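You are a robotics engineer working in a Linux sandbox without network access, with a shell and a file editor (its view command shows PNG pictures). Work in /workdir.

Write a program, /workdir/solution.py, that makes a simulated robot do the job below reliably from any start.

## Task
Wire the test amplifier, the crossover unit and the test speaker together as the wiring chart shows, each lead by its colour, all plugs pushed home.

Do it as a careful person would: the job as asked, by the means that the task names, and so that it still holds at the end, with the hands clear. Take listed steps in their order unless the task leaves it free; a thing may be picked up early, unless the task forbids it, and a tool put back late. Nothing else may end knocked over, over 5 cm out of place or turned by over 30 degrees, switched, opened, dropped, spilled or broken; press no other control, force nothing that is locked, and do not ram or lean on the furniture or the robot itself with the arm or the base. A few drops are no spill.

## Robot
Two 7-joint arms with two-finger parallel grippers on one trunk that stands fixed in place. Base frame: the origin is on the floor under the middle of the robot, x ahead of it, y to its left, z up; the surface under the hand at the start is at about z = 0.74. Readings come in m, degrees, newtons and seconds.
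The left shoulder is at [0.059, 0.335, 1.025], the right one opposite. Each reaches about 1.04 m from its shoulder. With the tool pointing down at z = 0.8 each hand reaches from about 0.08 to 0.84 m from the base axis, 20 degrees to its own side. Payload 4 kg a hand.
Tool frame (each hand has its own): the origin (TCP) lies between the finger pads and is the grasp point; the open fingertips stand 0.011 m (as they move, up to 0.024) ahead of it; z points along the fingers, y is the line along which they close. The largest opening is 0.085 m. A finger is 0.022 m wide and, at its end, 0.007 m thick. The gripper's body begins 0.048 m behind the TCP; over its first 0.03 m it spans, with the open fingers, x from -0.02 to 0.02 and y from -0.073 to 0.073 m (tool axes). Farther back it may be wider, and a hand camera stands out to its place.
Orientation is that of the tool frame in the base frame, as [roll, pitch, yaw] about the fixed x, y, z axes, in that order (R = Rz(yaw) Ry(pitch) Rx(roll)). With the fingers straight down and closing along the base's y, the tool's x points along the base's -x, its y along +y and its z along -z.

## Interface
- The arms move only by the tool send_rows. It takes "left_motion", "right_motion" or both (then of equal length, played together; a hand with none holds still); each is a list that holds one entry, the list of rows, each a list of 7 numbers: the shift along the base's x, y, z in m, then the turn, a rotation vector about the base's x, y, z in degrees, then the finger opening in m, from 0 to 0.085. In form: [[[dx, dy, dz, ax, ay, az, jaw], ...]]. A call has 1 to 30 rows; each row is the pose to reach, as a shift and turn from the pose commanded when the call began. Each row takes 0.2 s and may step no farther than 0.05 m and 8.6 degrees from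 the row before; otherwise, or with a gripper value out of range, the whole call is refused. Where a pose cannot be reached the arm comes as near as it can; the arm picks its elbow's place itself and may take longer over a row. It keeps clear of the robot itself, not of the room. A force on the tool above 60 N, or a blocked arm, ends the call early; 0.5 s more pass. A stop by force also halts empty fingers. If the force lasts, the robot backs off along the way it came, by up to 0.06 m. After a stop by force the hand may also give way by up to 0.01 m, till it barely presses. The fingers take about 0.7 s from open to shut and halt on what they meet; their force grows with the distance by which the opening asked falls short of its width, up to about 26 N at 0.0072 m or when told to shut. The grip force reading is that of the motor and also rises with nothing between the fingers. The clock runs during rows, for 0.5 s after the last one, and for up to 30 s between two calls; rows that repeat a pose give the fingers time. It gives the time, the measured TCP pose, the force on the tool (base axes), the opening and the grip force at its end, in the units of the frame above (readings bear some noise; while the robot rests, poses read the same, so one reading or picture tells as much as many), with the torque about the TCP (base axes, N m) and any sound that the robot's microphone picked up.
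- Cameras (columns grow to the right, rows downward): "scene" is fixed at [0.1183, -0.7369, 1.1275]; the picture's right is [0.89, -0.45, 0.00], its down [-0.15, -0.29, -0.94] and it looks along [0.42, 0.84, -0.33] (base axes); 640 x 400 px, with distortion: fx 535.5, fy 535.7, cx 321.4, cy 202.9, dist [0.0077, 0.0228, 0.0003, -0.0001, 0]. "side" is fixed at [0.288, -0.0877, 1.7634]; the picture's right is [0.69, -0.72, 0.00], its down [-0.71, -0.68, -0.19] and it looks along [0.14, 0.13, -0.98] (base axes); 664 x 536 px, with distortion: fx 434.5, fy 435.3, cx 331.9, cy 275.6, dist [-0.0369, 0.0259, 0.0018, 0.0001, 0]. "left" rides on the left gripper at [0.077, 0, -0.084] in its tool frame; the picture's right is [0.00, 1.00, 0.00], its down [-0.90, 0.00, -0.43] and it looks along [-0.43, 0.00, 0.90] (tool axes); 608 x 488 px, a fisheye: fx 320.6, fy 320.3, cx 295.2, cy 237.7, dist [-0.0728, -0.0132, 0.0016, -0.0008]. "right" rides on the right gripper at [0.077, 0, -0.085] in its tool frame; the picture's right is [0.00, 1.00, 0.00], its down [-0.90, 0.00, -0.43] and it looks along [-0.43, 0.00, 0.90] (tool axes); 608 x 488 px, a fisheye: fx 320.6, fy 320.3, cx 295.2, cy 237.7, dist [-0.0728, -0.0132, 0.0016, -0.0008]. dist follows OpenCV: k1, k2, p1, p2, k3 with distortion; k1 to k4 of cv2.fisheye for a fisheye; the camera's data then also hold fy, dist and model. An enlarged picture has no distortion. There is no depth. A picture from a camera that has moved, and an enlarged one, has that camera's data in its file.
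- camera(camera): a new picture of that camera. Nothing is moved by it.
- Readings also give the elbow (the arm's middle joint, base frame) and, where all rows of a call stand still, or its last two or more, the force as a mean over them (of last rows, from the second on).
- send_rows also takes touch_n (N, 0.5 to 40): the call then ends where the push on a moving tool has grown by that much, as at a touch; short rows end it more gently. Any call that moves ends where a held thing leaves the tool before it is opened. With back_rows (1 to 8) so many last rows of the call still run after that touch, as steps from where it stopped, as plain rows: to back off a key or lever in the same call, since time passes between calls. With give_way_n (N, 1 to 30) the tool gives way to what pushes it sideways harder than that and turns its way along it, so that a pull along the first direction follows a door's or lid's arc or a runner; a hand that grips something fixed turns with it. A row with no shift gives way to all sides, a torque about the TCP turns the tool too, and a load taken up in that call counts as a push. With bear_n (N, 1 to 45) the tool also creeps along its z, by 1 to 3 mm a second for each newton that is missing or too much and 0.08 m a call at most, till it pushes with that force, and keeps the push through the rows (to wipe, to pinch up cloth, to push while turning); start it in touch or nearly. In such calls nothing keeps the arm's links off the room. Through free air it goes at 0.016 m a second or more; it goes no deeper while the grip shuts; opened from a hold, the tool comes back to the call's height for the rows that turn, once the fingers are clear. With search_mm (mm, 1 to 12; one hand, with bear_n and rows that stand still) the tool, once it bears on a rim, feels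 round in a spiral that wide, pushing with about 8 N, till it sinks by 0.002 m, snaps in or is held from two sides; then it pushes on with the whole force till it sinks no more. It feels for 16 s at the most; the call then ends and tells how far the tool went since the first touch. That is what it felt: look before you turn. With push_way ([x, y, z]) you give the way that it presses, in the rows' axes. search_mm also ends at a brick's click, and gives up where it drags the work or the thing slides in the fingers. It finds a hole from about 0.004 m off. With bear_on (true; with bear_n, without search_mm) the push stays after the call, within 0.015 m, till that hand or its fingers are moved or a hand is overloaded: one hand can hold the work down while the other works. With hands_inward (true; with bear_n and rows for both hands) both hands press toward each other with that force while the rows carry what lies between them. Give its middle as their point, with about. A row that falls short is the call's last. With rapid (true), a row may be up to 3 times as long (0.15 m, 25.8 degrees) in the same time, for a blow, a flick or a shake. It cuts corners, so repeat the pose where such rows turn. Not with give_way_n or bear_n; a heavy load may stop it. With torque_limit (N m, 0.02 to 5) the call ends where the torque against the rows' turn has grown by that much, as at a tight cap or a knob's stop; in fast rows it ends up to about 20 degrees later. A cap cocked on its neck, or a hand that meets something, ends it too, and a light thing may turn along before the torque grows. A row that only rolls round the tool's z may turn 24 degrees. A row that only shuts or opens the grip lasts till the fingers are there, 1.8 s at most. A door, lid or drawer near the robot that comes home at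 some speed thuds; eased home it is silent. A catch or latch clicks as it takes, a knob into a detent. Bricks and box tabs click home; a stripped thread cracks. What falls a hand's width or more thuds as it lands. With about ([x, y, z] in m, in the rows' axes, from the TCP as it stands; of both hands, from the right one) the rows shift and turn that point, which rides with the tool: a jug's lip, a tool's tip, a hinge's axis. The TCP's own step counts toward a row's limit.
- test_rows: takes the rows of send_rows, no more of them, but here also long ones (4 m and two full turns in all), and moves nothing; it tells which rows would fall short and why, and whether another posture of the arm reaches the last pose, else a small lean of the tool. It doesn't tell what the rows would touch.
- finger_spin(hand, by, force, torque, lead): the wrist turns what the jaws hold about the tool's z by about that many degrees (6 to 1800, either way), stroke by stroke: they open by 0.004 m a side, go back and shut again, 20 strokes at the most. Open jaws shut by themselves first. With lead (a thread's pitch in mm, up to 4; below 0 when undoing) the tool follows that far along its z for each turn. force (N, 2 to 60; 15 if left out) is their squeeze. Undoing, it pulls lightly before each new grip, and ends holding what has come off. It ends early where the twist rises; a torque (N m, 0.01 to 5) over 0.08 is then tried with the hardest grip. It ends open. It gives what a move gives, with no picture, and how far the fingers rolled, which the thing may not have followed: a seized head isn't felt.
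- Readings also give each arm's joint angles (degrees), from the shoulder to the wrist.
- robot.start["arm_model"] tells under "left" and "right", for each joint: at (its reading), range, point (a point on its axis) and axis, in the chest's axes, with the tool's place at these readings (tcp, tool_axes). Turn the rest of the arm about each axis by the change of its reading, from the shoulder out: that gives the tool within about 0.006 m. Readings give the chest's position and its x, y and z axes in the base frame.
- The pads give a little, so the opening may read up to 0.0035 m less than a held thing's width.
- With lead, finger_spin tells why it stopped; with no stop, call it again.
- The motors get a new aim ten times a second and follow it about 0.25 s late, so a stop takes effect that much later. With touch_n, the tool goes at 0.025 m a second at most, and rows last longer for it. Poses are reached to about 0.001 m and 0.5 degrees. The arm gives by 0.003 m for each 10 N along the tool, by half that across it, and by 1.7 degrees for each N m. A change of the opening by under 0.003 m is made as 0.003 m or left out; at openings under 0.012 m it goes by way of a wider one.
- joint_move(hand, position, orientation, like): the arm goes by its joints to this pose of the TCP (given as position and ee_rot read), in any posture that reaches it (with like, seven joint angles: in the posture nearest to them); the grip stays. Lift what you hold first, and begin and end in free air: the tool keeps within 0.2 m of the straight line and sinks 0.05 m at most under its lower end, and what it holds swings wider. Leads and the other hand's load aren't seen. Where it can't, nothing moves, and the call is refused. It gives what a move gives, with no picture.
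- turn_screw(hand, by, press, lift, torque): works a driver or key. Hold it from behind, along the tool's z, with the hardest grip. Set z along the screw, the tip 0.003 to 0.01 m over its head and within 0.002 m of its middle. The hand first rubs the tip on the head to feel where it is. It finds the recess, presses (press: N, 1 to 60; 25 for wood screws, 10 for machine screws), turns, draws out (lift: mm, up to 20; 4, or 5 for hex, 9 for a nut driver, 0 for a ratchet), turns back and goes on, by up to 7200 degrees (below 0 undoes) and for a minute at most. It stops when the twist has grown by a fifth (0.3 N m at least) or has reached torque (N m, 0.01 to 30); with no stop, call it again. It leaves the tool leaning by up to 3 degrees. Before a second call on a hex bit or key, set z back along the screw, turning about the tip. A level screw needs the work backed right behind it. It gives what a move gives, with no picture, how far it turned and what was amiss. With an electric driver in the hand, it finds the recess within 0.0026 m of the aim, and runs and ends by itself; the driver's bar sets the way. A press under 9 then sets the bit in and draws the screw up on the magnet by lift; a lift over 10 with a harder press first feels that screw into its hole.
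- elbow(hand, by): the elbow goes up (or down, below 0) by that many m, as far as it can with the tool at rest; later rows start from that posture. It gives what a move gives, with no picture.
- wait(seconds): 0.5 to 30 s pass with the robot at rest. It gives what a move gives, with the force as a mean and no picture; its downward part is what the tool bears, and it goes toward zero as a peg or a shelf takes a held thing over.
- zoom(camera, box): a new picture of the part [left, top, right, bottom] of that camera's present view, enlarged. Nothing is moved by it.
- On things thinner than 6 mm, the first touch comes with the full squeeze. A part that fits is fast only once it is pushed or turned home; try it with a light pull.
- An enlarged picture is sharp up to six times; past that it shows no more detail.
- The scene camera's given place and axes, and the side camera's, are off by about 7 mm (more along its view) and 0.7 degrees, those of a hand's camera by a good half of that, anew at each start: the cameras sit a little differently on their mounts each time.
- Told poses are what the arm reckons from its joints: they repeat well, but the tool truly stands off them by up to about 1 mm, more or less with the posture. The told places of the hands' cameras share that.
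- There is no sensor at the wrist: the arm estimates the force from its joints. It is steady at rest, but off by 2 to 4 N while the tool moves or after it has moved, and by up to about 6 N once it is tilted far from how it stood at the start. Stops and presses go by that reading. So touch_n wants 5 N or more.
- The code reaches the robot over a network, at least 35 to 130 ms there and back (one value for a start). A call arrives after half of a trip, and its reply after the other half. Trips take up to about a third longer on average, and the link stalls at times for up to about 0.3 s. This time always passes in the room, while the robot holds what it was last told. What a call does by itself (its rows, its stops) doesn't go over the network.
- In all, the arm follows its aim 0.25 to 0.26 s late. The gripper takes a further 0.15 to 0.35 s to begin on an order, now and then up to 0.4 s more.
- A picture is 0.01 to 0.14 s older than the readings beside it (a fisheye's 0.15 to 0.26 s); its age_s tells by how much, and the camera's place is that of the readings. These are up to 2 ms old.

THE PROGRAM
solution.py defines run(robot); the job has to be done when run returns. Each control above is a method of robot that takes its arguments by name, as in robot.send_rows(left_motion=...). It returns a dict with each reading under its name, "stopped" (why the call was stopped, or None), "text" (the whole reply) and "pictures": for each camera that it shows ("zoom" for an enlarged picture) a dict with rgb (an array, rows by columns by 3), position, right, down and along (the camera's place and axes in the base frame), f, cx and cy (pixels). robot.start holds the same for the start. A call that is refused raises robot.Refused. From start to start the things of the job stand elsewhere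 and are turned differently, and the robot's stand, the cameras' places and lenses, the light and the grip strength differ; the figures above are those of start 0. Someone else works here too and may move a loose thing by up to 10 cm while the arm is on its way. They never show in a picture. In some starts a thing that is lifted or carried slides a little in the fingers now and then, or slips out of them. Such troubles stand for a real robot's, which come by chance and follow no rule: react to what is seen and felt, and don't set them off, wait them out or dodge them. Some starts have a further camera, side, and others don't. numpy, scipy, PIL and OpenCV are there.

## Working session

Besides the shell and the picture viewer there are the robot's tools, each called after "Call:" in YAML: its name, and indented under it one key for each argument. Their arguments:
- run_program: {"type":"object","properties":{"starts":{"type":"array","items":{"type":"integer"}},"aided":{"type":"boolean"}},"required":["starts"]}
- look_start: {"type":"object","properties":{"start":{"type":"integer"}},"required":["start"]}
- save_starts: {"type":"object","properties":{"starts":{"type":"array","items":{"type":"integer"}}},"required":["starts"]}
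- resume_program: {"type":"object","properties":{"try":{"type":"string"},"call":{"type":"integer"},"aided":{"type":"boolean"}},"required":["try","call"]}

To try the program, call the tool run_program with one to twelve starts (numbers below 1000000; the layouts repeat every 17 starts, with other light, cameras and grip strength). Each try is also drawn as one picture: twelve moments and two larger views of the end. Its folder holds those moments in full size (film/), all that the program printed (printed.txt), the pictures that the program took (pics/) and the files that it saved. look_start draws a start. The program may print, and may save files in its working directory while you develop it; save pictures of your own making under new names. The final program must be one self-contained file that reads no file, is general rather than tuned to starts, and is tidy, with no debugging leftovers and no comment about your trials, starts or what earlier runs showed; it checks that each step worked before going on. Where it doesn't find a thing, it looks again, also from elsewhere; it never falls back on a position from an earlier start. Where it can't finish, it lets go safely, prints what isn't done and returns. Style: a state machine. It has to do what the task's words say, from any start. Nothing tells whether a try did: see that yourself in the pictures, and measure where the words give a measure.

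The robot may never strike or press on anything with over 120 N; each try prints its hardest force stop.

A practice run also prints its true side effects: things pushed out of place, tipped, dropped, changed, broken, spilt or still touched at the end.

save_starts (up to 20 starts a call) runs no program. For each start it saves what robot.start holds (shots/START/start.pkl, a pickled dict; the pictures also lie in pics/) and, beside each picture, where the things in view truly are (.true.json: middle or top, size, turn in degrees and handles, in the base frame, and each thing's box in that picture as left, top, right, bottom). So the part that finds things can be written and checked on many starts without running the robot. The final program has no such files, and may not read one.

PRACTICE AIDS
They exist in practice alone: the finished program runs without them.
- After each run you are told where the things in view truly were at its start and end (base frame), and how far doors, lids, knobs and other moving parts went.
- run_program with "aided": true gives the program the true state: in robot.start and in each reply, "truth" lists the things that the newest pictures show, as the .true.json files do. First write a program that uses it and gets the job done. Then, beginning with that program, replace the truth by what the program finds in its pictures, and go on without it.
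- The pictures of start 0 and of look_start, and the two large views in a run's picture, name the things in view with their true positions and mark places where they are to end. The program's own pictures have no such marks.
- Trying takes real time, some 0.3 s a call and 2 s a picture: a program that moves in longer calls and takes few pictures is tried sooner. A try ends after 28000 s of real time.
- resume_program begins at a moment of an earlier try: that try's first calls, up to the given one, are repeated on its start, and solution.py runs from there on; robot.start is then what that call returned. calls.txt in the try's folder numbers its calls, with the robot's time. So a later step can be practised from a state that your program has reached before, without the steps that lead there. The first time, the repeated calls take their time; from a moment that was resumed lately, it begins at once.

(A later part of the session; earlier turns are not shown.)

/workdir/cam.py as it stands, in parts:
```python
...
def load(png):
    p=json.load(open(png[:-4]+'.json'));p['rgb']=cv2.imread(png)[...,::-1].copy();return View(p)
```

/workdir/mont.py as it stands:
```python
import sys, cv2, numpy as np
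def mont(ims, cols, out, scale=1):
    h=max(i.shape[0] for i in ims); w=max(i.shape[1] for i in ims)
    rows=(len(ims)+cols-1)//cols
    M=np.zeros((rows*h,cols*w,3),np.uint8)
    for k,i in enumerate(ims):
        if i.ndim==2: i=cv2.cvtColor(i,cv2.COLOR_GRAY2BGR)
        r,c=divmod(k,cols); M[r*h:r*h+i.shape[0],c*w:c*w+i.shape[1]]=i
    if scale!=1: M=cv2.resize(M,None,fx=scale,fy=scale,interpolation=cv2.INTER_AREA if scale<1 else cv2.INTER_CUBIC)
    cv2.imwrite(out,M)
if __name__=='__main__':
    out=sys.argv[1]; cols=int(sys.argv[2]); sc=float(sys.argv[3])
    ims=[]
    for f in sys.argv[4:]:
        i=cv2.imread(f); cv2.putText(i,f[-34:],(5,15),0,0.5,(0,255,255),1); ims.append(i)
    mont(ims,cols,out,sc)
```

View /workdir/view/a.png

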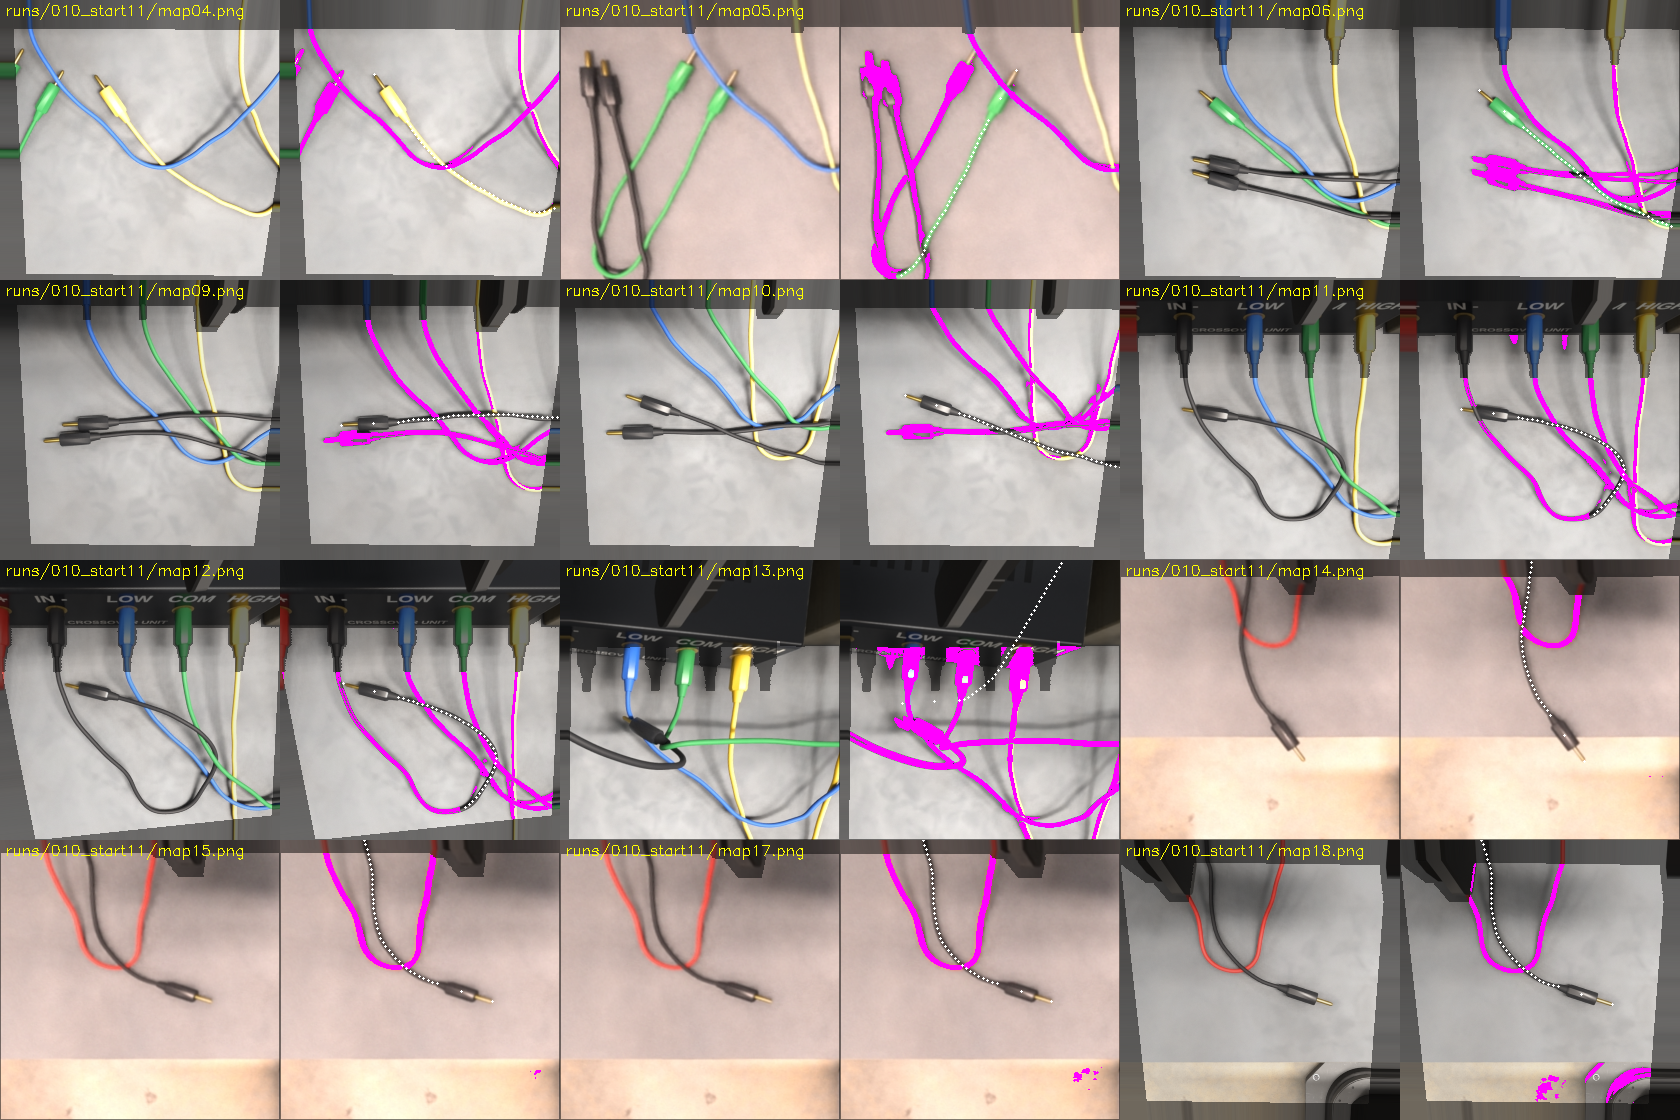

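```bash
cd /workdir && grep -n -E "camera|zoom" runs/010_start11/calls.txt | awk -F'[ :]+' '{print}' | sed -n 60,90p | cut -c1-140; ls runs/010_start11/pics | grep png | tr '\n' ' ' | cut -c1-2500; python3 - <<'E'
import pickle
s=pickle.load(open('shots/0/start.pkl','rb'))
for side in ('left','right'):
    m=s['arm_model'][side]
    print(type(m), m.keys() if hasattr(m,'keys') else len(m))
    print(m)
E
```

```text
204:204 340.2 s zoom
214:214 357.8 s camera
215:215 358.1 s camera
217:217 361.2 s zoom
219:219 363.4 s camera
220:220 363.7 s camera
222:222 366.5 s camera
223:223 366.8 s camera
225:225 369.8 s zoom
235:235 389.8 s camera
236:236 390.1 s camera
238:238 392.9 s zoom
242:242 402.4 s camera
243:243 402.7 s camera
245:245 405.3 s zoom
249:249 410.9 s camera
250:250 411.2 s camera
252:252 413.9 s zoom
256:256 425.2 s camera
257:257 425.5 s camera
259:259 428.8 s zoom
269:269 445.9 s zoom
271:271 449.9 s zoom
273:273 453.8 s zoom
000_left.png 000_right.png 000_scene.png 000_side.png 002_left.png 003_right.png 006_left.png 007_right.png 010_left.png 011_right.png 013_left.png 014_right.png 018_zoom.png 020_zoom.png 027_zoom.png 037_left.png 038_right.png 040_zoom.png 043_zoom.png 049_zoom.png 059_left.png 060_right.png 062_zoom.png 065_zoom.png 071_zoom.png 083_left.png 084_right.png 087_zoom.png 089_zoom.png 095_zoom.png 105_left.png 106_right.png 108_zoom.png 111_zoom.png 117_zoom.png 126_left.png 127_right.png 129_zoom.png 132_zoom.png 137_zoom.png 147_left.png 148_right.png 150_zoom.png 152_zoom.png 158_zoom.png 167_left.png 168_right.png 170_zoom.png 173_zoom.png 178_zoom.png 188_left.png 189_right.png 191_zoom.png 203_left.png 204_right.png 206_zoom.png 208_zoom.png 215_zoom.png 226_left.png 227_right.png 229_zoom.png 235_left.png 236_right.png 239_zoom.png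 249_left.png 250_right.png 253_zoom.png 255_left.png 256_right.png 258_left.png 259_right.png 261_zoom.png 272_left.png 273_right.png 275_zoom.png 280_left.png 281_right.png 283_zoom.png 287_left.png 288_right.png 290_zoom.png 295_left.png 296_right.png 298_zoom.png 309_zoom.png 311_zoom.png 313_zoom.png 
<class 'dict'> dict_keys(['at', 'range', 'point', 'axis', 'slides', 'tcp', 'tool_axes'])
{'at': [-15.93, 23.09, -42.66, 80.68, 15.52, 82.15, 153.53], 'range': [[-175.0, 175.0], [-126.0, 126.0], [-175.0, 175.0], [2.0, 145.0], [-175.0, 175.0], [-117.0, 117.0], [-175.0, 175.0]], 'point': [[0.06, 0.33, -0.1284], [0.0585, 0.3352, 0.0], [0.1361, 0.3639, 0.1935], [0.2129, 0.381, 0.3887], [0.3952, 0.2832, 0.3622], [0.489, 0.2362, 0.3478], [0.489, 0.2359, 0.1803]], 'axis': [[0.0, 0.0, -1.0], [-0.2745, 0.9616, 0.0], [0.3771, 0.1076, 0.9199], [0.3976, 0.8783, -0.2657], [0.8865, -0.4424, -0.1357], [0.4464, 0.8948, -0.0006], [0.0006, -0.001, -1.0]], 'slides': [False, False, False, False, False, False, False], 'tcp': [0.4891, 0.2357, 0.0383], 'tool_axes': [[-1.0, 0.0007, -0.0006], [0.0007, 1.0, -0.001], [0.0006, -0.001, -1.0]]}
<class 'dict'> dict_keys(['at', 'range', 'point', 'axis', 'slides', 'tcp', 'tool_axes'])
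{'at': [-9.53, 29.62, -46.27, 75.94, 21.08, 83.11, 144.63], 'range': [[-175.0, 175.0], [-126.0, 126.0], [-175.0, 175.0], [2.0, 145.0], [-175.0, 175.0], [-117.0, 117.0], [-175.0, 175.0]], 'point': [[0.06, -0.33, -0.1284], [0.0591, -0.3353, 0.0], [0.1606, -0.3588, 0.1829], [0.2599, -0.371, 0.3681], [0.4254, -0.2462, 0.3453], [0.511, -0.1851, 0.3326], [0.5109, -0.185, 0.1651]], 'axis': [[0.0, 0.0, 1.0], [0.1656, 0.9862, 0.0], [-0.4874, 0.0818, -0.8694], [-0.5051, 0.7857, 0.3571], [-0.8094, -0.5749, 0.1201], [-0.5791, 0.8153, 0.0001], [0.0001, 0.0, 1.0]], 'slides': [False, False, False, False, False, False, False], 'tcp': [0.5109, -0.185, 0.0231], 'tool_axes': [[-1.0, -0.0002, 0.0001], [-0.0002, 1.0, 0.0], [-0.0001, 0.0, -1.0]]}
```

```bash
cd /workdir && cat src/p4_hand.py src/p3_plug.py
```

```text
# ---------------------------------------------------------------------------------------------------
# The hands
# ---------------------------------------------------------------------------------------------------

TILT = 15.0             # keeps the knuckles off the panels
FINGER_TIP = 0.0243     # ahead of the tool point, with the fingers nearly shut
FINGER_WIDTH, FINGER_THICKNESS = 0.022, 0.007
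OPEN = 0.085


@dataclass(frozen=True, eq=False)
class Pose:
    position: np.ndarray
    tilt: float
    yaw: float
    opening: float = OPEN

    @property
    def axes(self):
        return tool_axes(self.tilt, self.yaw)

    def shifted(self, by):
        return replace(self, position=self.position + by)

    def towards(self, other, share):
        return Pose(self.position + share * (other.position - self.position), self.tilt + share * (other.tilt - self.tilt),
                    self.yaw + share * (other.yaw - self.yaw), other.opening)

    def blocks(self):
        """The gripper and its camera as convex blocks."""
        tip, gap = FINGER_TIP - 0.013 * (self.opening / OPEN) ** 3, max(self.opening / 2, PLUG_RADIUS)
        blocks = [block((-0.02, 0.02), (-0.04, 0.04), (-0.048, -0.08)),
                  block((-0.04, 0.04), (-0.045, 0.045), (-0.075, -0.14))]
        for flip in np.array([[1, -1, 1], [1, 1, 1]]):
            blocks += [flip * block((-0.011, 0.011), (gap, gap + 0.0075), (tip - 0.038, tip)),
                       flip * np.vstack([block((-0.008, 0.008), (gap, gap + 0.013), (tip - 0.008,)),
                                         block((-0.0135, 0.0135), (gap, gap + 0.016), (tip - 0.038,))]),
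                       flip * np.vstack([block((-0.0135, 0.0135), (gap, gap + 0.016), (tip - 0.036,)),
                                         block((-0.0195, 0.0195), (gap, gap + 0.036), (tip - 0.05,)),
                                         block((-0.0195, 0.0195), (0.0, 0.064 + 0.2 * gap), (-0.062, -0.085))])]
        blocks.append(block((0.058, 0.104), (-0.02, 0.02), (-0.074, -0.12)))
        return [self.position + corners @ self.axes.T for corners in blocks]


class Hand:
    """One arm: its last readings, the pose that it was told to take (aim) and its camera."""

    def __init__(self, robot, side):
        self.robot, self.side, self.outward = robot, side, 1 if side == "left" else -1
        self.aim = Pose(np.zeros(3), 0.0, 0.0)
        self.read(robot.start)
        self.take_measured_aim()
        self.lens = robot.start["pictures"][side]
        self.mount = np.zeros(6)
        told = View(self.lens)
        self.camera_place, self.camera_axes = self.axes.T @ (told.origin - self.position), self.axes.T @ told.axes

    def read(self, reply):
        self.position = np.array(reply[self.side + "_position"], float)
        self.axes = Rotation.from_euler("xyz", reply[self.side + "_ee_rot"], degrees=True).as_matrix()
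        self.force = np.array(reply[self.side + "_contact_force"], float)
        self.width = reply[self.side + "_gripper_width"]
        self.sounds = " ".join(re.findall(r"heard:(.*)", reply.get("text", "")))

    def take_measured_aim(self):
        yaw = self.aim.yaw + wrap(yaw_of(self.axes[:, 1]) - 90 - self.aim.yaw)
        tilt = np.degrees(np.arctan2(self.axes[:, 2] @ heading(yaw), -self.axes[2, 2]))
        self.aim, self.aim_axes = Pose(self.position, tilt, yaw, self.aim.opening), self.axes

    def off_aim(self):
        angle = np.degrees(Rotation.from_matrix(self.axes @ self.aim_axes.T).magnitude())
        return np.linalg.norm(self.position - self.aim.position) > 0.003 or angle > 2

    def poses_along(self, path, step):
        poses, last = [], self.aim
        for pose in path:
            count = int(np.ceil(max(np.linalg.norm(pose.position - last.position) / step,
                                    np.hypot(pose.tilt - last.tilt, pose.yaw - last.yaw) / 5.5, 1)))
            poses += [last.towards(pose, (k + 1) / count) for k in range(count)]
            last = pose
        return poses

    def rows(self, poses):
        """The poses as rows; a lean that the hand has taken on is undone over the first of them."""
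        lean = Rotation.from_matrix(self.aim.axes.T @ self.aim_axes).as_rotvec(degrees=True)
        rows = []
        for k, pose in enumerate(poses):
            axes = pose.axes @ turn(lean * max(0.0, 1 - 2.5 * (k + 1) / (np.linalg.norm(lean) + 1e-9)))
            rotation = Rotation.from_matrix(axes @ self.aim_axes.T).as_rotvec(degrees=True)
            rows.append([float(v) for v in (*(pose.position - self.aim.position), *rotation, pose.opening)])
        return rows

    def go(self, *path, **options):
        return drive({self: path}, **options)

    def view_ahead(self):
        """What the camera would see from where it is now, without a new picture."""
        right, down, along = (self.axes @ self.camera_axes).T
        place = self.position + self.axes @ self.camera_place
        return View({**self.lens, "position": place, "right": right, "down": down, "along": along}, self.mount)

    def look(self):
        return View(self.robot.camera(camera=self.side)["pictures"][self.side], self.mount)

    def zoom(self, points):
        """An enlarged picture that holds these points."""
        pixels, size = self.view_ahead().project(points), np.array(self.lens["rgb"].shape[1::-1])
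        side = int(np.clip(np.ptp(pixels, axis=0).max(), size[0] / 6, size.min() - 2))
        corner = np.clip((pixels.min(0) + pixels.max(0) - side) / 2, 0, size - 1 - side).astype(int)
        reply = self.robot.zoom(camera=self.side, box=[int(v) for v in (*corner, *(corner + side))])
        return View(reply["pictures"]["zoom"], self.mount)

    def pose_with_camera_at(self, place, tilt, yaw=0.0):
        return Pose(place - tool_axes(tilt, yaw) @ self.camera_place, tilt, yaw)


def drive(paths, step=0.04, hold=0, pressing=False, **options):
    """Move the hands along their paths of poses together; True if they got to the end.

    Unless a hand is `pressing` on something, it has to arrive where it was sent.
    """
    poses = {hand: hand.poses_along(path, step) for hand, path in paths.items()}
    length = max(map(len, poses.values())) + hold
    poses = {hand: own + own[-1:] * (length - len(own)) for hand, own in poses.items()}
    robot = next(iter(paths)).robot
    for first in range(0, length, 30):
        rows = {hand: hand.rows(own[first:first + 30]) for hand, own in poses.items()}
        reply = robot.send_rows(**{hand.side + "_motion": [own] for hand, own in rows.items()}, **options)
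        for hand, own in poses.items():
            hand.aim, hand.aim_axes = own[first:first + 30][-1], turn(rows[hand][-1][3:6]) @ hand.aim_axes
            hand.read(reply)
            dbg("   go", hand.side, hand.aim.position.round(4), round(hand.aim.tilt, 1), round(hand.aim.yaw, 1), hand.aim.opening, "err", ((hand.position - hand.aim.position) * 1e3).round(1), "F", hand.force, "w", hand.width, "t", reply["t"], reply["stopped"] or "", hand.sounds)  # dev
        astray = [hand for hand in paths if reply["stopped"]
                  or (first + 30 >= length and not pressing and hand.off_aim())]
        for hand in astray:
            hand.take_measured_aim()
        if astray:
            return False
    return True


# ---------------------------------------------------------------------------------------------------
# Plugs and cords
# ---------------------------------------------------------------------------------------------------

# Each colour's difference from grey, as (log red - log green, goldness).
TINTS = {"red": (1.1, 0.68), "green": (-0.68, 0.15), "blue": (-0.48, -0.75), "yellow": (0.08, 0.8)}


@dataclass(eq=False)
class Plug:
    colour: str
    centre: np.ndarray
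    axes: np.ndarray        # columns: towards the pin, to its left, up
    roll: float = 0.0       # of its eight flats
    pin_shows: bool = True
    quality: float = 0.0    # the share of its outline that pictures bear out

    @property
    def along(self):
        return self.axes[:, 0]

    @property
    def yaw(self):
        return yaw_of(self.along)

    @property
    def tip(self):
        return self.centre + PLUG_TIP * self.along

    @property
    def tail(self):
        return self.centre + PLUG_TAIL * self.along

    def points(self, local):
        return self.centre + np.asarray(local) @ self.axes.T

    def surface(self, local):
        return self.points(local @ turn([self.roll, 0, 0]).T)

    def nudged(self, step):
        """Shifted along its own axes by step[:3], turned left by step[3], nose up by step[4], rolled by step[5]."""
        return replace(self, centre=self.points(step[:3]), axes=self.axes @ turn([0, -step[4], step[3]]),
                       roll=self.roll + step[5])

    def carried(self, position, axes):
        return replace(self, centre=position + axes @ self.centre, axes=axes @ self.axes)

    def relative_to(self, position, axes):
        return self.carried(-axes.T @ position, axes.T)

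    def blocks(self):
        return [self.surface(part) for part in PLUG_PARTS.values()]


def level_plug(colour, centre, yaw):
    return Plug(colour, np.asarray(centre, float), turn([0, 0, yaw]))


def turned_part(stations, corners):
    angles = (np.arange(corners) + 0.5) * 2 * np.pi / corners
    return np.array([[s, r * np.cos(a), r * np.sin(a)] for s, r in stations for a in angles])


PLUG_PARTS = {
    "grip": turned_part([(PLUG_REAR, 0.006), (PLUG_REAR + 0.0022, PLUG_RADIUS), (PLUG_FRONT, PLUG_RADIUS)], 8),
    "sleeve": turned_part([(PLUG_TAIL, 0.003), (PLUG_REAR, 0.0045)], 16),
    "pin": turned_part([(PLUG_FRONT, PIN_RADIUS), (PLUG_TIP - 0.002, PIN_RADIUS), (PLUG_TIP, 0.0008)], 16),
    "cord": turned_part([(PLUG_TAIL - 0.012, CORD_RADIUS), (PLUG_TAIL, CORD_RADIUS)], 16),
}


def outline(view, plug):
    """Points round the plug's silhouette, in its own frame, with their outward directions in the picture.

    Their kinds are 0 on the moulding, 1 on the pin and 2 where the moulding borders on the pin.
    """
    hulls = {}
    for name, part in PLUG_PARTS.items():
        pixels = view.project(plug.surface(part)).astype(np.float32)
        order = cv2.convexHull(pixels, returnPoints=False)[:, 0]
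        hulls[name] = part[order], pixels[order]
    points, normals, kinds = [], [], []
    for name in ("grip", "sleeve", "pin") if plug.pin_shows else ("grip", "sleeve"):
        corners, pixels = hulls[name]
        for a, b, pa, pb in zip(corners, np.roll(corners, -1, 0), pixels, np.roll(pixels, -1, 0)):
            normal = unit(np.array([pb[1] - pa[1], pa[0] - pb[0]]) + 1e-9)
            normal *= np.sign(normal @ (pa - pixels.mean(0)))
            count = int(np.ceil(np.linalg.norm(b - a) / (0.003 if abs(b[0] - a[0]) > 0.02 else 0.001)))
            for t in (np.arange(count) + 0.5) / count:
                pixel = tuple(float(v) for v in pa + t * (pb - pa))
                over = [n for n in hulls if n != name and cv2.pointPolygonTest(hulls[n][1], pixel, False) >= 0]
                if not over or (name == "grip" and over == ["pin"]):
                    points.append(a + t * (b - a))
                    normals.append(normal)
                    kinds.append(2 if over else int(name == "pin"))
    return np.array(points), np.array(normals), np.array(kinds)


class Sight:
    """A picture as three channels, one for each kind of outline point, that are higher inside a plug than outside."""

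    def __init__(self, view, colour):
        self.view = view
        logs = cv2.GaussianBlur(log_colours(view.rgb), (0, 0), 0.8)
        gold = goldness(logs)
        if colour == "black":
            body = -0.8 * logs.mean(-1)
        else:
            red, yellow = np.array(TINTS[colour]) / np.dot(TINTS[colour], TINTS[colour])
            body = float(red) * (logs[..., 0] - logs[..., 1]) + float(yellow) * gold
        self.channels = np.dstack([body, 1.6 * gold, logs.mean(-1) if colour == "yellow" else -1.6 * gold])


class Edges:
    """The picture's edges within `reach` of a plug's outline."""

    def __init__(self, sight, plug, reach):
        self.view = view = sight.view
        self.local, self.normals, self.kinds = outline(view, plug)
        self.per_metre = per_metre = view.focal[0] / np.linalg.norm(plug.centre - view.origin)
        cell = max(0.5, 0.0001 * per_metre)
        width = int(round(max(1.5, 0.0005 * per_metre) / cell))
        count = int(np.ceil(reach * per_metre / cell))
        offsets = np.arange(-count - width, count + width + 1) * cell
        points, rows = plug.surface(self.local), np.arange(len(self.kinds))
        pixels = view.project(points)
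        profile = sample(sight.channels, pixels[:, None] + offsets[:, None] * self.normals[:, None])[rows, :, self.kinds]
        steps = ndimage.correlate1d(profile, np.r_[np.ones(width), 0, -np.ones(width)] / width, axis=1)
        offsets, steps = offsets[width:-width], steps[:, width:-width]
        best = np.argmax((steps * np.exp(-0.5 * (offsets / (reach * per_metre)) ** 2))[:, 1:-1], axis=1) + 1
        shift = offsets[best] + cell * peak_offset(*(steps[rows, best + k] for k in (-1, 0, 1)))
        self.pixels = pixels + shift[:, None] * self.normals
        self.strength = np.clip(steps[rows, best] / 0.3, 0, 1) * view.shows(points)
        self.noise = max(0.7, 0.00012 * per_metre, 0.15 * reach * per_metre)

    def misses(self, plug):
        return np.sum((self.view.project(plug.surface(self.local)) - self.pixels) * self.normals, axis=1)

    def residuals(self, plug):
        miss = self.misses(plug) / self.noise
        return 0.5 * self.strength * np.sign(miss) * np.sqrt(2 * np.log1p(miss ** 2 / 2))

    def agreement(self, plug):
        agree = np.minimum(2 * self.strength, 1) * (np.abs(self.misses(plug)) < max(1.3, 0.0004 * self.per_metre))
        if not plug.pin_shows or not (self.kinds > 0).any():
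            return float(agree.mean())
        return float(0.6 * agree[self.kinds == 0].mean() + 0.4 * agree[self.kinds > 0].mean())


def fit_plug(sights, guess, spread, start=np.zeros(6), reaches=(0.003, 0.002, 0.001, 0.001)):
    """Lay the plug's outline on the pictures' edges; `spread` is how far it may be from `guess` (see nudged)."""
    spread = np.asarray(spread, float)
    x = np.asarray(start) / spread
    for reach in reaches:
        edges = [Edges(sight, guess.nudged(x * spread), reach) for sight in sights]

        def residuals(x):
            plug = guess.nudged(x * spread)
            return np.concatenate([e.residuals(plug) for e in edges] + [x])

        x = least_squares(residuals, x, method="lm", xtol=1e-3).x
    plug = guess.nudged(x * spread)
    return replace(plug, quality=min(e.agreement(plug) for e in edges))


def best_fit(sights, guess, spread, starts):
    return max((fit_plug(sights, guess, spread, start) for start in starts), key=lambda plug: plug.quality)


class BenchMap:
    """A picture laid flat on the bench, sorted into the leads' colours."""
    cell = 0.001

    def __init__(self, view, middle, half, hiding):
        self.view = view
        self.corner = np.array([middle[0] - half[0], middle[1] - half[1]])
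        x, y = np.meshgrid(*(c + np.arange(0, 2 * h, self.cell) for c, h in zip(self.corner, half)))
        self.grid = np.dstack([x, y, np.full_like(x, BENCH_Z + PLUG_RADIUS)])
        self.seen = view.shows(self.grid) & (view.sample(covered_pixels(view, hiding), self.grid) == 0)
        self.seen[[0, -1]] = self.seen[:, [0, -1]] = False
        blur = max(0.6, 0.4 * self.cell * view.focal[0] / (view.origin[2] - BENCH_Z))
        logs = view.sample(cv2.GaussianBlur(log_colours(view.rgb), (0, 0), blur), self.grid)
        tint = np.dstack([logs[..., 0] - logs[..., 1], goldness(logs)])
        grey = self.seen & (np.linalg.norm(tint, axis=-1) < 0.25)
        if grey.any():
            tint -= np.median(tint[grey], axis=0)
        self.colours = {}
        for colour, (red, yellow) in TINTS.items():
            like = tint[..., 0] * red + tint[..., 1] * yellow - 1.4 * np.abs(tint[..., 0] * yellow - tint[..., 1] * red)
            self.colours[colour] = np.clip((like / (red ** 2 + yellow ** 2) - 0.15) / 0.25, 0, 1) * self.seen
        light = logs.mean(-1)
        around = cv2.morphologyEx(light, cv2.MORPH_CLOSE, cv2.getStructuringElement(cv2.MORPH_ELLIPSE, (41, 41)))
        plain = np.clip((0.4 - np.linalg.norm(tint, axis=-1)) / 0.15, 0, 1)
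        self.colours["black"] = np.clip((around - light - 0.3) / 0.3, 0, 1) * plain * self.seen
        self.gold = np.clip((tint[..., 1] - np.abs(tint[..., 0] - 0.1) - 0.05) / 0.2, 0, 1) * self.seen

    def at(self, layer, points):
        return sample(np.asarray(layer, np.float32), (points[..., :2] - self.corner) / self.cell)

    def plug_guesses(self, colour):
        """Places and headings where a thick stretch of this colour ends in a pin, the best first."""
        layer = self.colours[colour]
        thick = cv2.filter2D(layer, -1, ring_kernel(0, 0.0055, self.cell, 6)) > 0.6
        thick[::2, 1::2] = thick[1::2, ::2] = False
        centres = self.grid[thick][:12000]
        if not len(centres):
            return []
        yaws = np.arange(-180, 180, 6.0)
        ahead = np.array([heading(yaw) for yaw in yaws])
        left = np.cross(UP, ahead)

        def mean(layer, along, across):
            return np.mean([self.at(layer, centres[:, None] + 0.001 * (s * ahead + t * left))
                            for s in along for t in across], axis=0)

        sides = [mean(layer, (-10, 0, 10), (side,)) for side in (-11, 11)]
        score = (mean(layer, (-12, -6, 0, 6, 13), (-4.2, 0, 4.2)) - 0.5 * np.minimum(*sides) - 0.1 * np.maximum(*sides)
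                 - 0.4 * mean(layer, (20, 24), (-5, 5)) - 0.2 * mean(layer, (-23,), (-7, 7))
                 + 0.3 * mean(layer, (-18, -23, -29), (0,)) + 0.3 * mean(self.gold, (21, 25, 29), (0,))
                 - 0.2 * mean(layer, (38, 43), (0,)))
        guesses = []
        for k in np.argsort(-score.max(1)):
            if score[k].max() < 0.85 or len(guesses) == 5:
                break
            if all(np.linalg.norm(centres[k] - g.centre) > 0.011 for g in guesses):
                guesses.append(level_plug(colour, centres[k], yaws[score[k].argmax()]))
        return guesses

    def plugs(self, colour):
        guesses = self.plug_guesses(colour)
        sights = [Sight(self.view, colour)] if guesses else []
        return distinct([fit_plug(sights, guess, [0.004, 0.004, 0.001, 8, 2, 1]) for guess in guesses])

    def follow_cord(self, plug, steps=36, stride=0.005):
        """The smoothest line of the plug's colour that leads away from its tail."""
        layer = self.colours[plug.colour].astype(np.float32)
        reward = 1.6 * cv2.GaussianBlur(layer, (0, 0), 1.2) - cv2.GaussianBlur(layer, (0, 0), 4.5) - 0.25
        covered = ~self.seen | (np.max([v for c, v in self.colours.items() if c != plug.colour], axis=0) > 0.5)
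        reward[covered & (reward < 0)] = 0
        bends = np.array([-20.0, -11.0, -4.0, 0.0, 4.0, 11.0, 20.0])
        paths, yaws, scores = plug.tail[None, None, :2], np.array([plug.yaw + 180]), np.zeros(1)
        for _ in range(steps):
            yaws = yaws[:, None] + bends
            ends = paths[:, -1:] + stride * np.dstack([np.cos(np.radians(yaws)), np.sin(np.radians(yaws))])
            scores = (scores[:, None] + self.at(reward, ends) - (bends / 25) ** 2).ravel()
            yaws, ends, order = yaws.ravel(), ends.reshape(-1, 2), np.argsort(-scores)
            cells = np.round(np.column_stack([ends / self.cell, yaws / 6]))[order]
            keep = order[np.sort(np.unique(cells, axis=0, return_index=True)[1])[:200]]
            paths = np.concatenate([paths[keep // len(bends)], ends[keep, None]], axis=1)
            yaws, scores = yaws[keep], scores[keep]
        return np.column_stack([paths[0], np.full(steps + 1, BENCH_Z + PLUG_RADIUS)])


def covered_pixels(view, blocks, margin=2):
    """The pixels that these convex blocks cover."""
    mask = np.zeros(view.rgb.shape[:2], np.uint8)
    for corners in blocks:
        points = skin(corners)
        points = points[(points - view.origin) @ view.axes[:, 2] > 0.004]
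        if len(points) > 2:
            cv2.fillConvexPoly(mask, cv2.convexHull(np.clip(view.project(points), -9999, 9999).astype(np.int32)), 255)
    return cv2.dilate(mask, np.ones((2 * margin + 1,) * 2, np.uint8))


def distinct(plugs, least=0.45):
    """The well-seen plugs, the best first, without those that overlap a better one."""
    kept = []
    for plug in sorted(plugs, key=lambda p: -p.quality):
        if plug.quality > least and not any(overlap(plug, other) for other in kept):
            kept.append(plug)
    return kept


def overlap(a, b):
    along, across, _ = np.abs(a.axes.T @ (b.centre - a.centre))
    return a.colour == b.colour and along < 0.028 and across < 0.011
```

```bash
cd /workdir && python3 mont.py view/a.png 2 1.3 runs/010_start11/pics/{249_left,250_right,255_left,256_right}.png; cat src/p1_base.py | sed -n 1,169p
```

```text
"""Wire the test amplifier, the crossover unit and the test speaker as the wiring chart shows.

The hand cameras find the units and the plugs. Each plug is picked from the bench, measured in the
fingers, aimed at its socket and pushed until it snaps home. Lengths are in metres, angles in degrees.
"""
import itertools
import re
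from dataclasses import dataclass, replace

import cv2
import numpy as np
from scipy import ndimage
from scipy.optimize import least_squares
from scipy.spatial import cKDTree
from scipy.spatial.transform import Rotation

# ---------------------------------------------------------------------------------------------------
# The equipment
# ---------------------------------------------------------------------------------------------------

CHART = {
    "red": (("amplifier", "PLUS"), ("crossover", "IN+")),
    "black": (("amplifier", "MINUS"), ("crossover", "IN-")),
    "blue": (("crossover", "LOW"), ("speaker", "WOOFER")),
    "green": (("crossover", "COM"), ("speaker", "COM")),
    "yellow": (("crossover", "HIGH"), ("speaker", "TWEETER")),
}

# Front panels: width, height, and how far each socket lies to the left of the panel's middle.
PANELS = {
    "crossover": (0.26, 0.076, {"IN+": 0.104, "IN-": 0.056, "LOW": -0.004, "COM": -0.052, "HIGH": -0.100}),
    "speaker": (0.23, 0.094, {"TWEETER": 0.075, "WOOFER": 0.020, "COM": -0.035}),
    "amplifier": (0.16, 0.076, {"PLUS": 0.014, "MINUS": -0.040}),
}
UNIT_DEPTH = 0.15
BENCH_Z = 0.74
SOCKET_Z = BENCH_Z + 0.042
RING_RADIUS, HOLE_RADIUS = 0.009, 0.0024

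# A plug, along its axis from the middle of its grip towards the pin.
PLUG_RADIUS, PIN_RADIUS, CORD_RADIUS = 0.007, 0.00185, 0.0022
PLUG_TAIL, PLUG_REAR, PLUG_FRONT, PLUG_TIP = -0.0248, -0.0149, 0.015, 0.0325
PIN_DEPTH = 0.0174      # of the pin's tip behind the panel, with the plug home
CORD_LENGTH = 0.39

UP = np.array([0.0, 0.0, 1.0])
def dbg(*a):  # dev
    with open("log.txt", "a") as f: print(*a, file=f)  # dev


def unit(v):
    return v / np.linalg.norm(v, axis=-1, keepdims=True)


def heading(yaw, pitch=0.0):
    yaw, pitch = np.radians([yaw, pitch])
    return np.array([np.cos(yaw) * np.cos(pitch), np.sin(yaw) * np.cos(pitch), np.sin(pitch)])


def yaw_of(v):
    return float(np.degrees(np.arctan2(v[1], v[0])))


def pitch_of(v):
    return float(np.degrees(np.arctan2(v[2], np.hypot(v[0], v[1]))))


def wrap(angle):
    return (angle + 180.0) % 360.0 - 180.0


def turn(rotvec):
    return Rotation.from_rotvec(rotvec, degrees=True).as_matrix()


def tool_axes(tilt, yaw):
    """Fingers down, leaning forward by `tilt` towards `yaw`; the hand's camera is behind them."""
    return turn([0, 0, yaw]) @ turn([0, -tilt, 0]) @ np.diag([-1.0, 1.0, -1.0])


def block(x, y, z):
    return np.array([[a, b, c] for a in x for b in y for c in z], float)


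def skin(corners):
    """Points on and in the convex block with these corners."""
    i, j = np.triu_indices(len(corners), 1)
    return (corners[i] + np.linspace(0, 1, 7)[:, None, None] * (corners[j] - corners[i])).reshape(-1, 3)


# ---------------------------------------------------------------------------------------------------
# Pictures
# ---------------------------------------------------------------------------------------------------

class View:
    """A picture with its camera model; `mount` corrects the camera's told place on the hand."""

    def __init__(self, picture, mount=np.zeros(6)):
        self.picture = picture
        self.rgb = picture["rgb"]
        u, _, vt = np.linalg.svd(np.array([picture["right"], picture["down"], picture["along"]], float).T)
        self.origin = np.array(picture["position"], float) + u @ vt @ mount[:3]
        self.axes = u @ vt @ turn(mount[3:])
        self.focal = np.array([picture["f"], picture.get("fy", picture["f"])], float)
        self.centre = np.array([picture["cx"], picture["cy"]], float)
        self.fisheye = picture["dist"] if picture.get("model") == "fisheye" else None

    def _stretch(self, angle):
        k, a2 = self.fisheye, angle * angle
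        return 1 + a2 * (k[0] + a2 * (k[1] + a2 * (k[2] + a2 * k[3])))

    def project(self, points):
        q = (np.asarray(points) - self.origin) @ self.axes
        if self.fisheye is None:
            return q[..., :2] / np.maximum(q[..., 2:], 1e-4) * self.focal + self.centre
        r = np.hypot(q[..., 0], q[..., 1]) + 1e-12
        angle = np.minimum(np.arctan2(r, q[..., 2]), 1.45)
        return q[..., :2] * (angle * self._stretch(angle) / r)[..., None] * self.focal + self.centre

    def ray(self, pixels):
        xy = (np.asarray(pixels, float) - self.centre) / self.focal
        if self.fisheye is not None:
            r = np.linalg.norm(xy, axis=-1, keepdims=True) + 1e-12
            angle = r
            for _ in range(12):
                angle = r / self._stretch(angle)
            xy = xy * np.tan(angle) / r
        return unit(np.concatenate([xy, np.ones_like(xy[..., :1])], -1)) @ self.axes.T

    def on_plane(self, pixels, point, normal):
        ray = self.ray(pixels)
        return self.origin + ray * (((point - self.origin) @ normal) / (ray @ normal))[..., None]

    def shows(self, points, margin=4):
        uv = self.project(points)
        size = np.array(self.rgb.shape[1::-1])
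        inside = np.all((uv > margin) & (uv < size - 1 - margin), axis=-1)
        if self.fisheye is not None:
            inside &= np.linalg.norm(uv - self.centre, axis=-1) < 0.49 * size[0] - margin
        return inside

    def sample(self, image, points):
        return sample(image, self.project(points))


def sample(image, pixels):
    uv = pixels.astype(np.float32)
    return cv2.remap(image, uv[..., 0], uv[..., 1], cv2.INTER_LINEAR, borderMode=cv2.BORDER_REPLICATE)


def log_colours(rgb):
    return np.log(rgb.astype(np.float32) + 12.0)


def goldness(logs):
    return (logs[..., 0] + logs[..., 1]) / 2 - logs[..., 2]


def peak_offset(a, b, c):
    """Where the parabola through three neighbouring samples peaks, from the middle one."""
    bend = a - 2 * b + c
    return np.clip(0.5 * (a - c) / np.where(bend < -1e-9, bend, -np.inf), -0.5, 0.5)


def strongest(score):
    """Row and column of the largest value, to a fraction of a cell."""
    r, c = np.array(np.unravel_index(np.argmax(score[1:-1, 1:-1]), np.array(score.shape) - 2)) + 1
    return r + peak_offset(*score[r - 1:r + 2, c]), c + peak_offset(*score[r, c - 1:c + 2])
```

View /workdir/view/a.png

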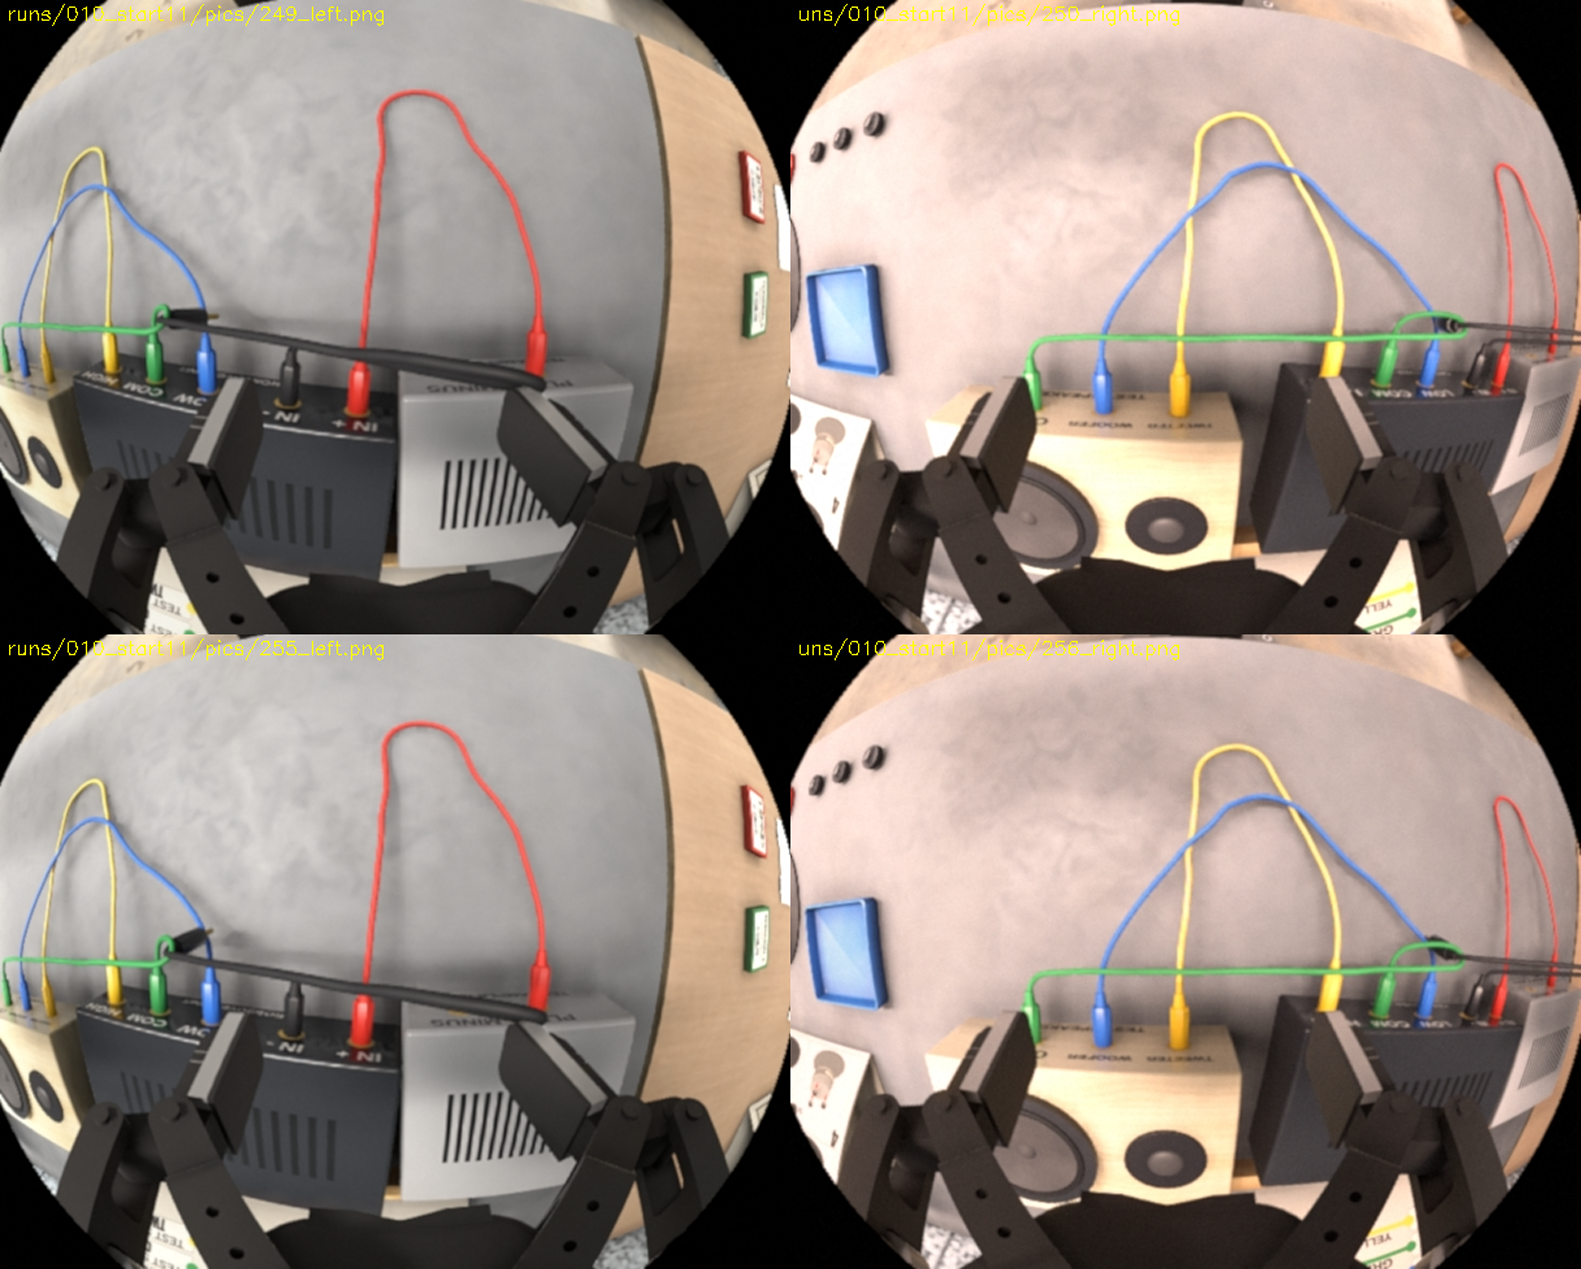

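```bash
cd /workdir && grep -n -E "camera|zoom" runs/010_start5/calls.txt | tail -14; ls runs/010_start5/pics | grep png | tail -14 | tr '\n' ' '; python3 mont.py view/a.png 3 0.9 $(ls runs/010_start5/pics/*.png | tail -12 | head -7)
```

```text
313:313 496.4 s zoom
323:323 514.6 s camera
324:324 514.8 s camera
326:326 518.1 s zoom
328:328 522.7 s zoom
333:333 531.7 s zoom
344:344 547.4 s camera
345:345 547.6 s camera
347:347 551.2 s zoom
349:349 555.3 s zoom
362:362 575.2 s zoom
375:375 593.8 s zoom
377:377 596.4 s zoom
379:379 598.9 s zoom
355_zoom.png 366_left.png 367_right.png 369_zoom.png 371_zoom.png 377_zoom.png 388_left.png 389_right.png 391_zoom.png 393_zoom.png 407_zoom.png 421_zoom.png 423_zoom.png 425_zoom.png 
```

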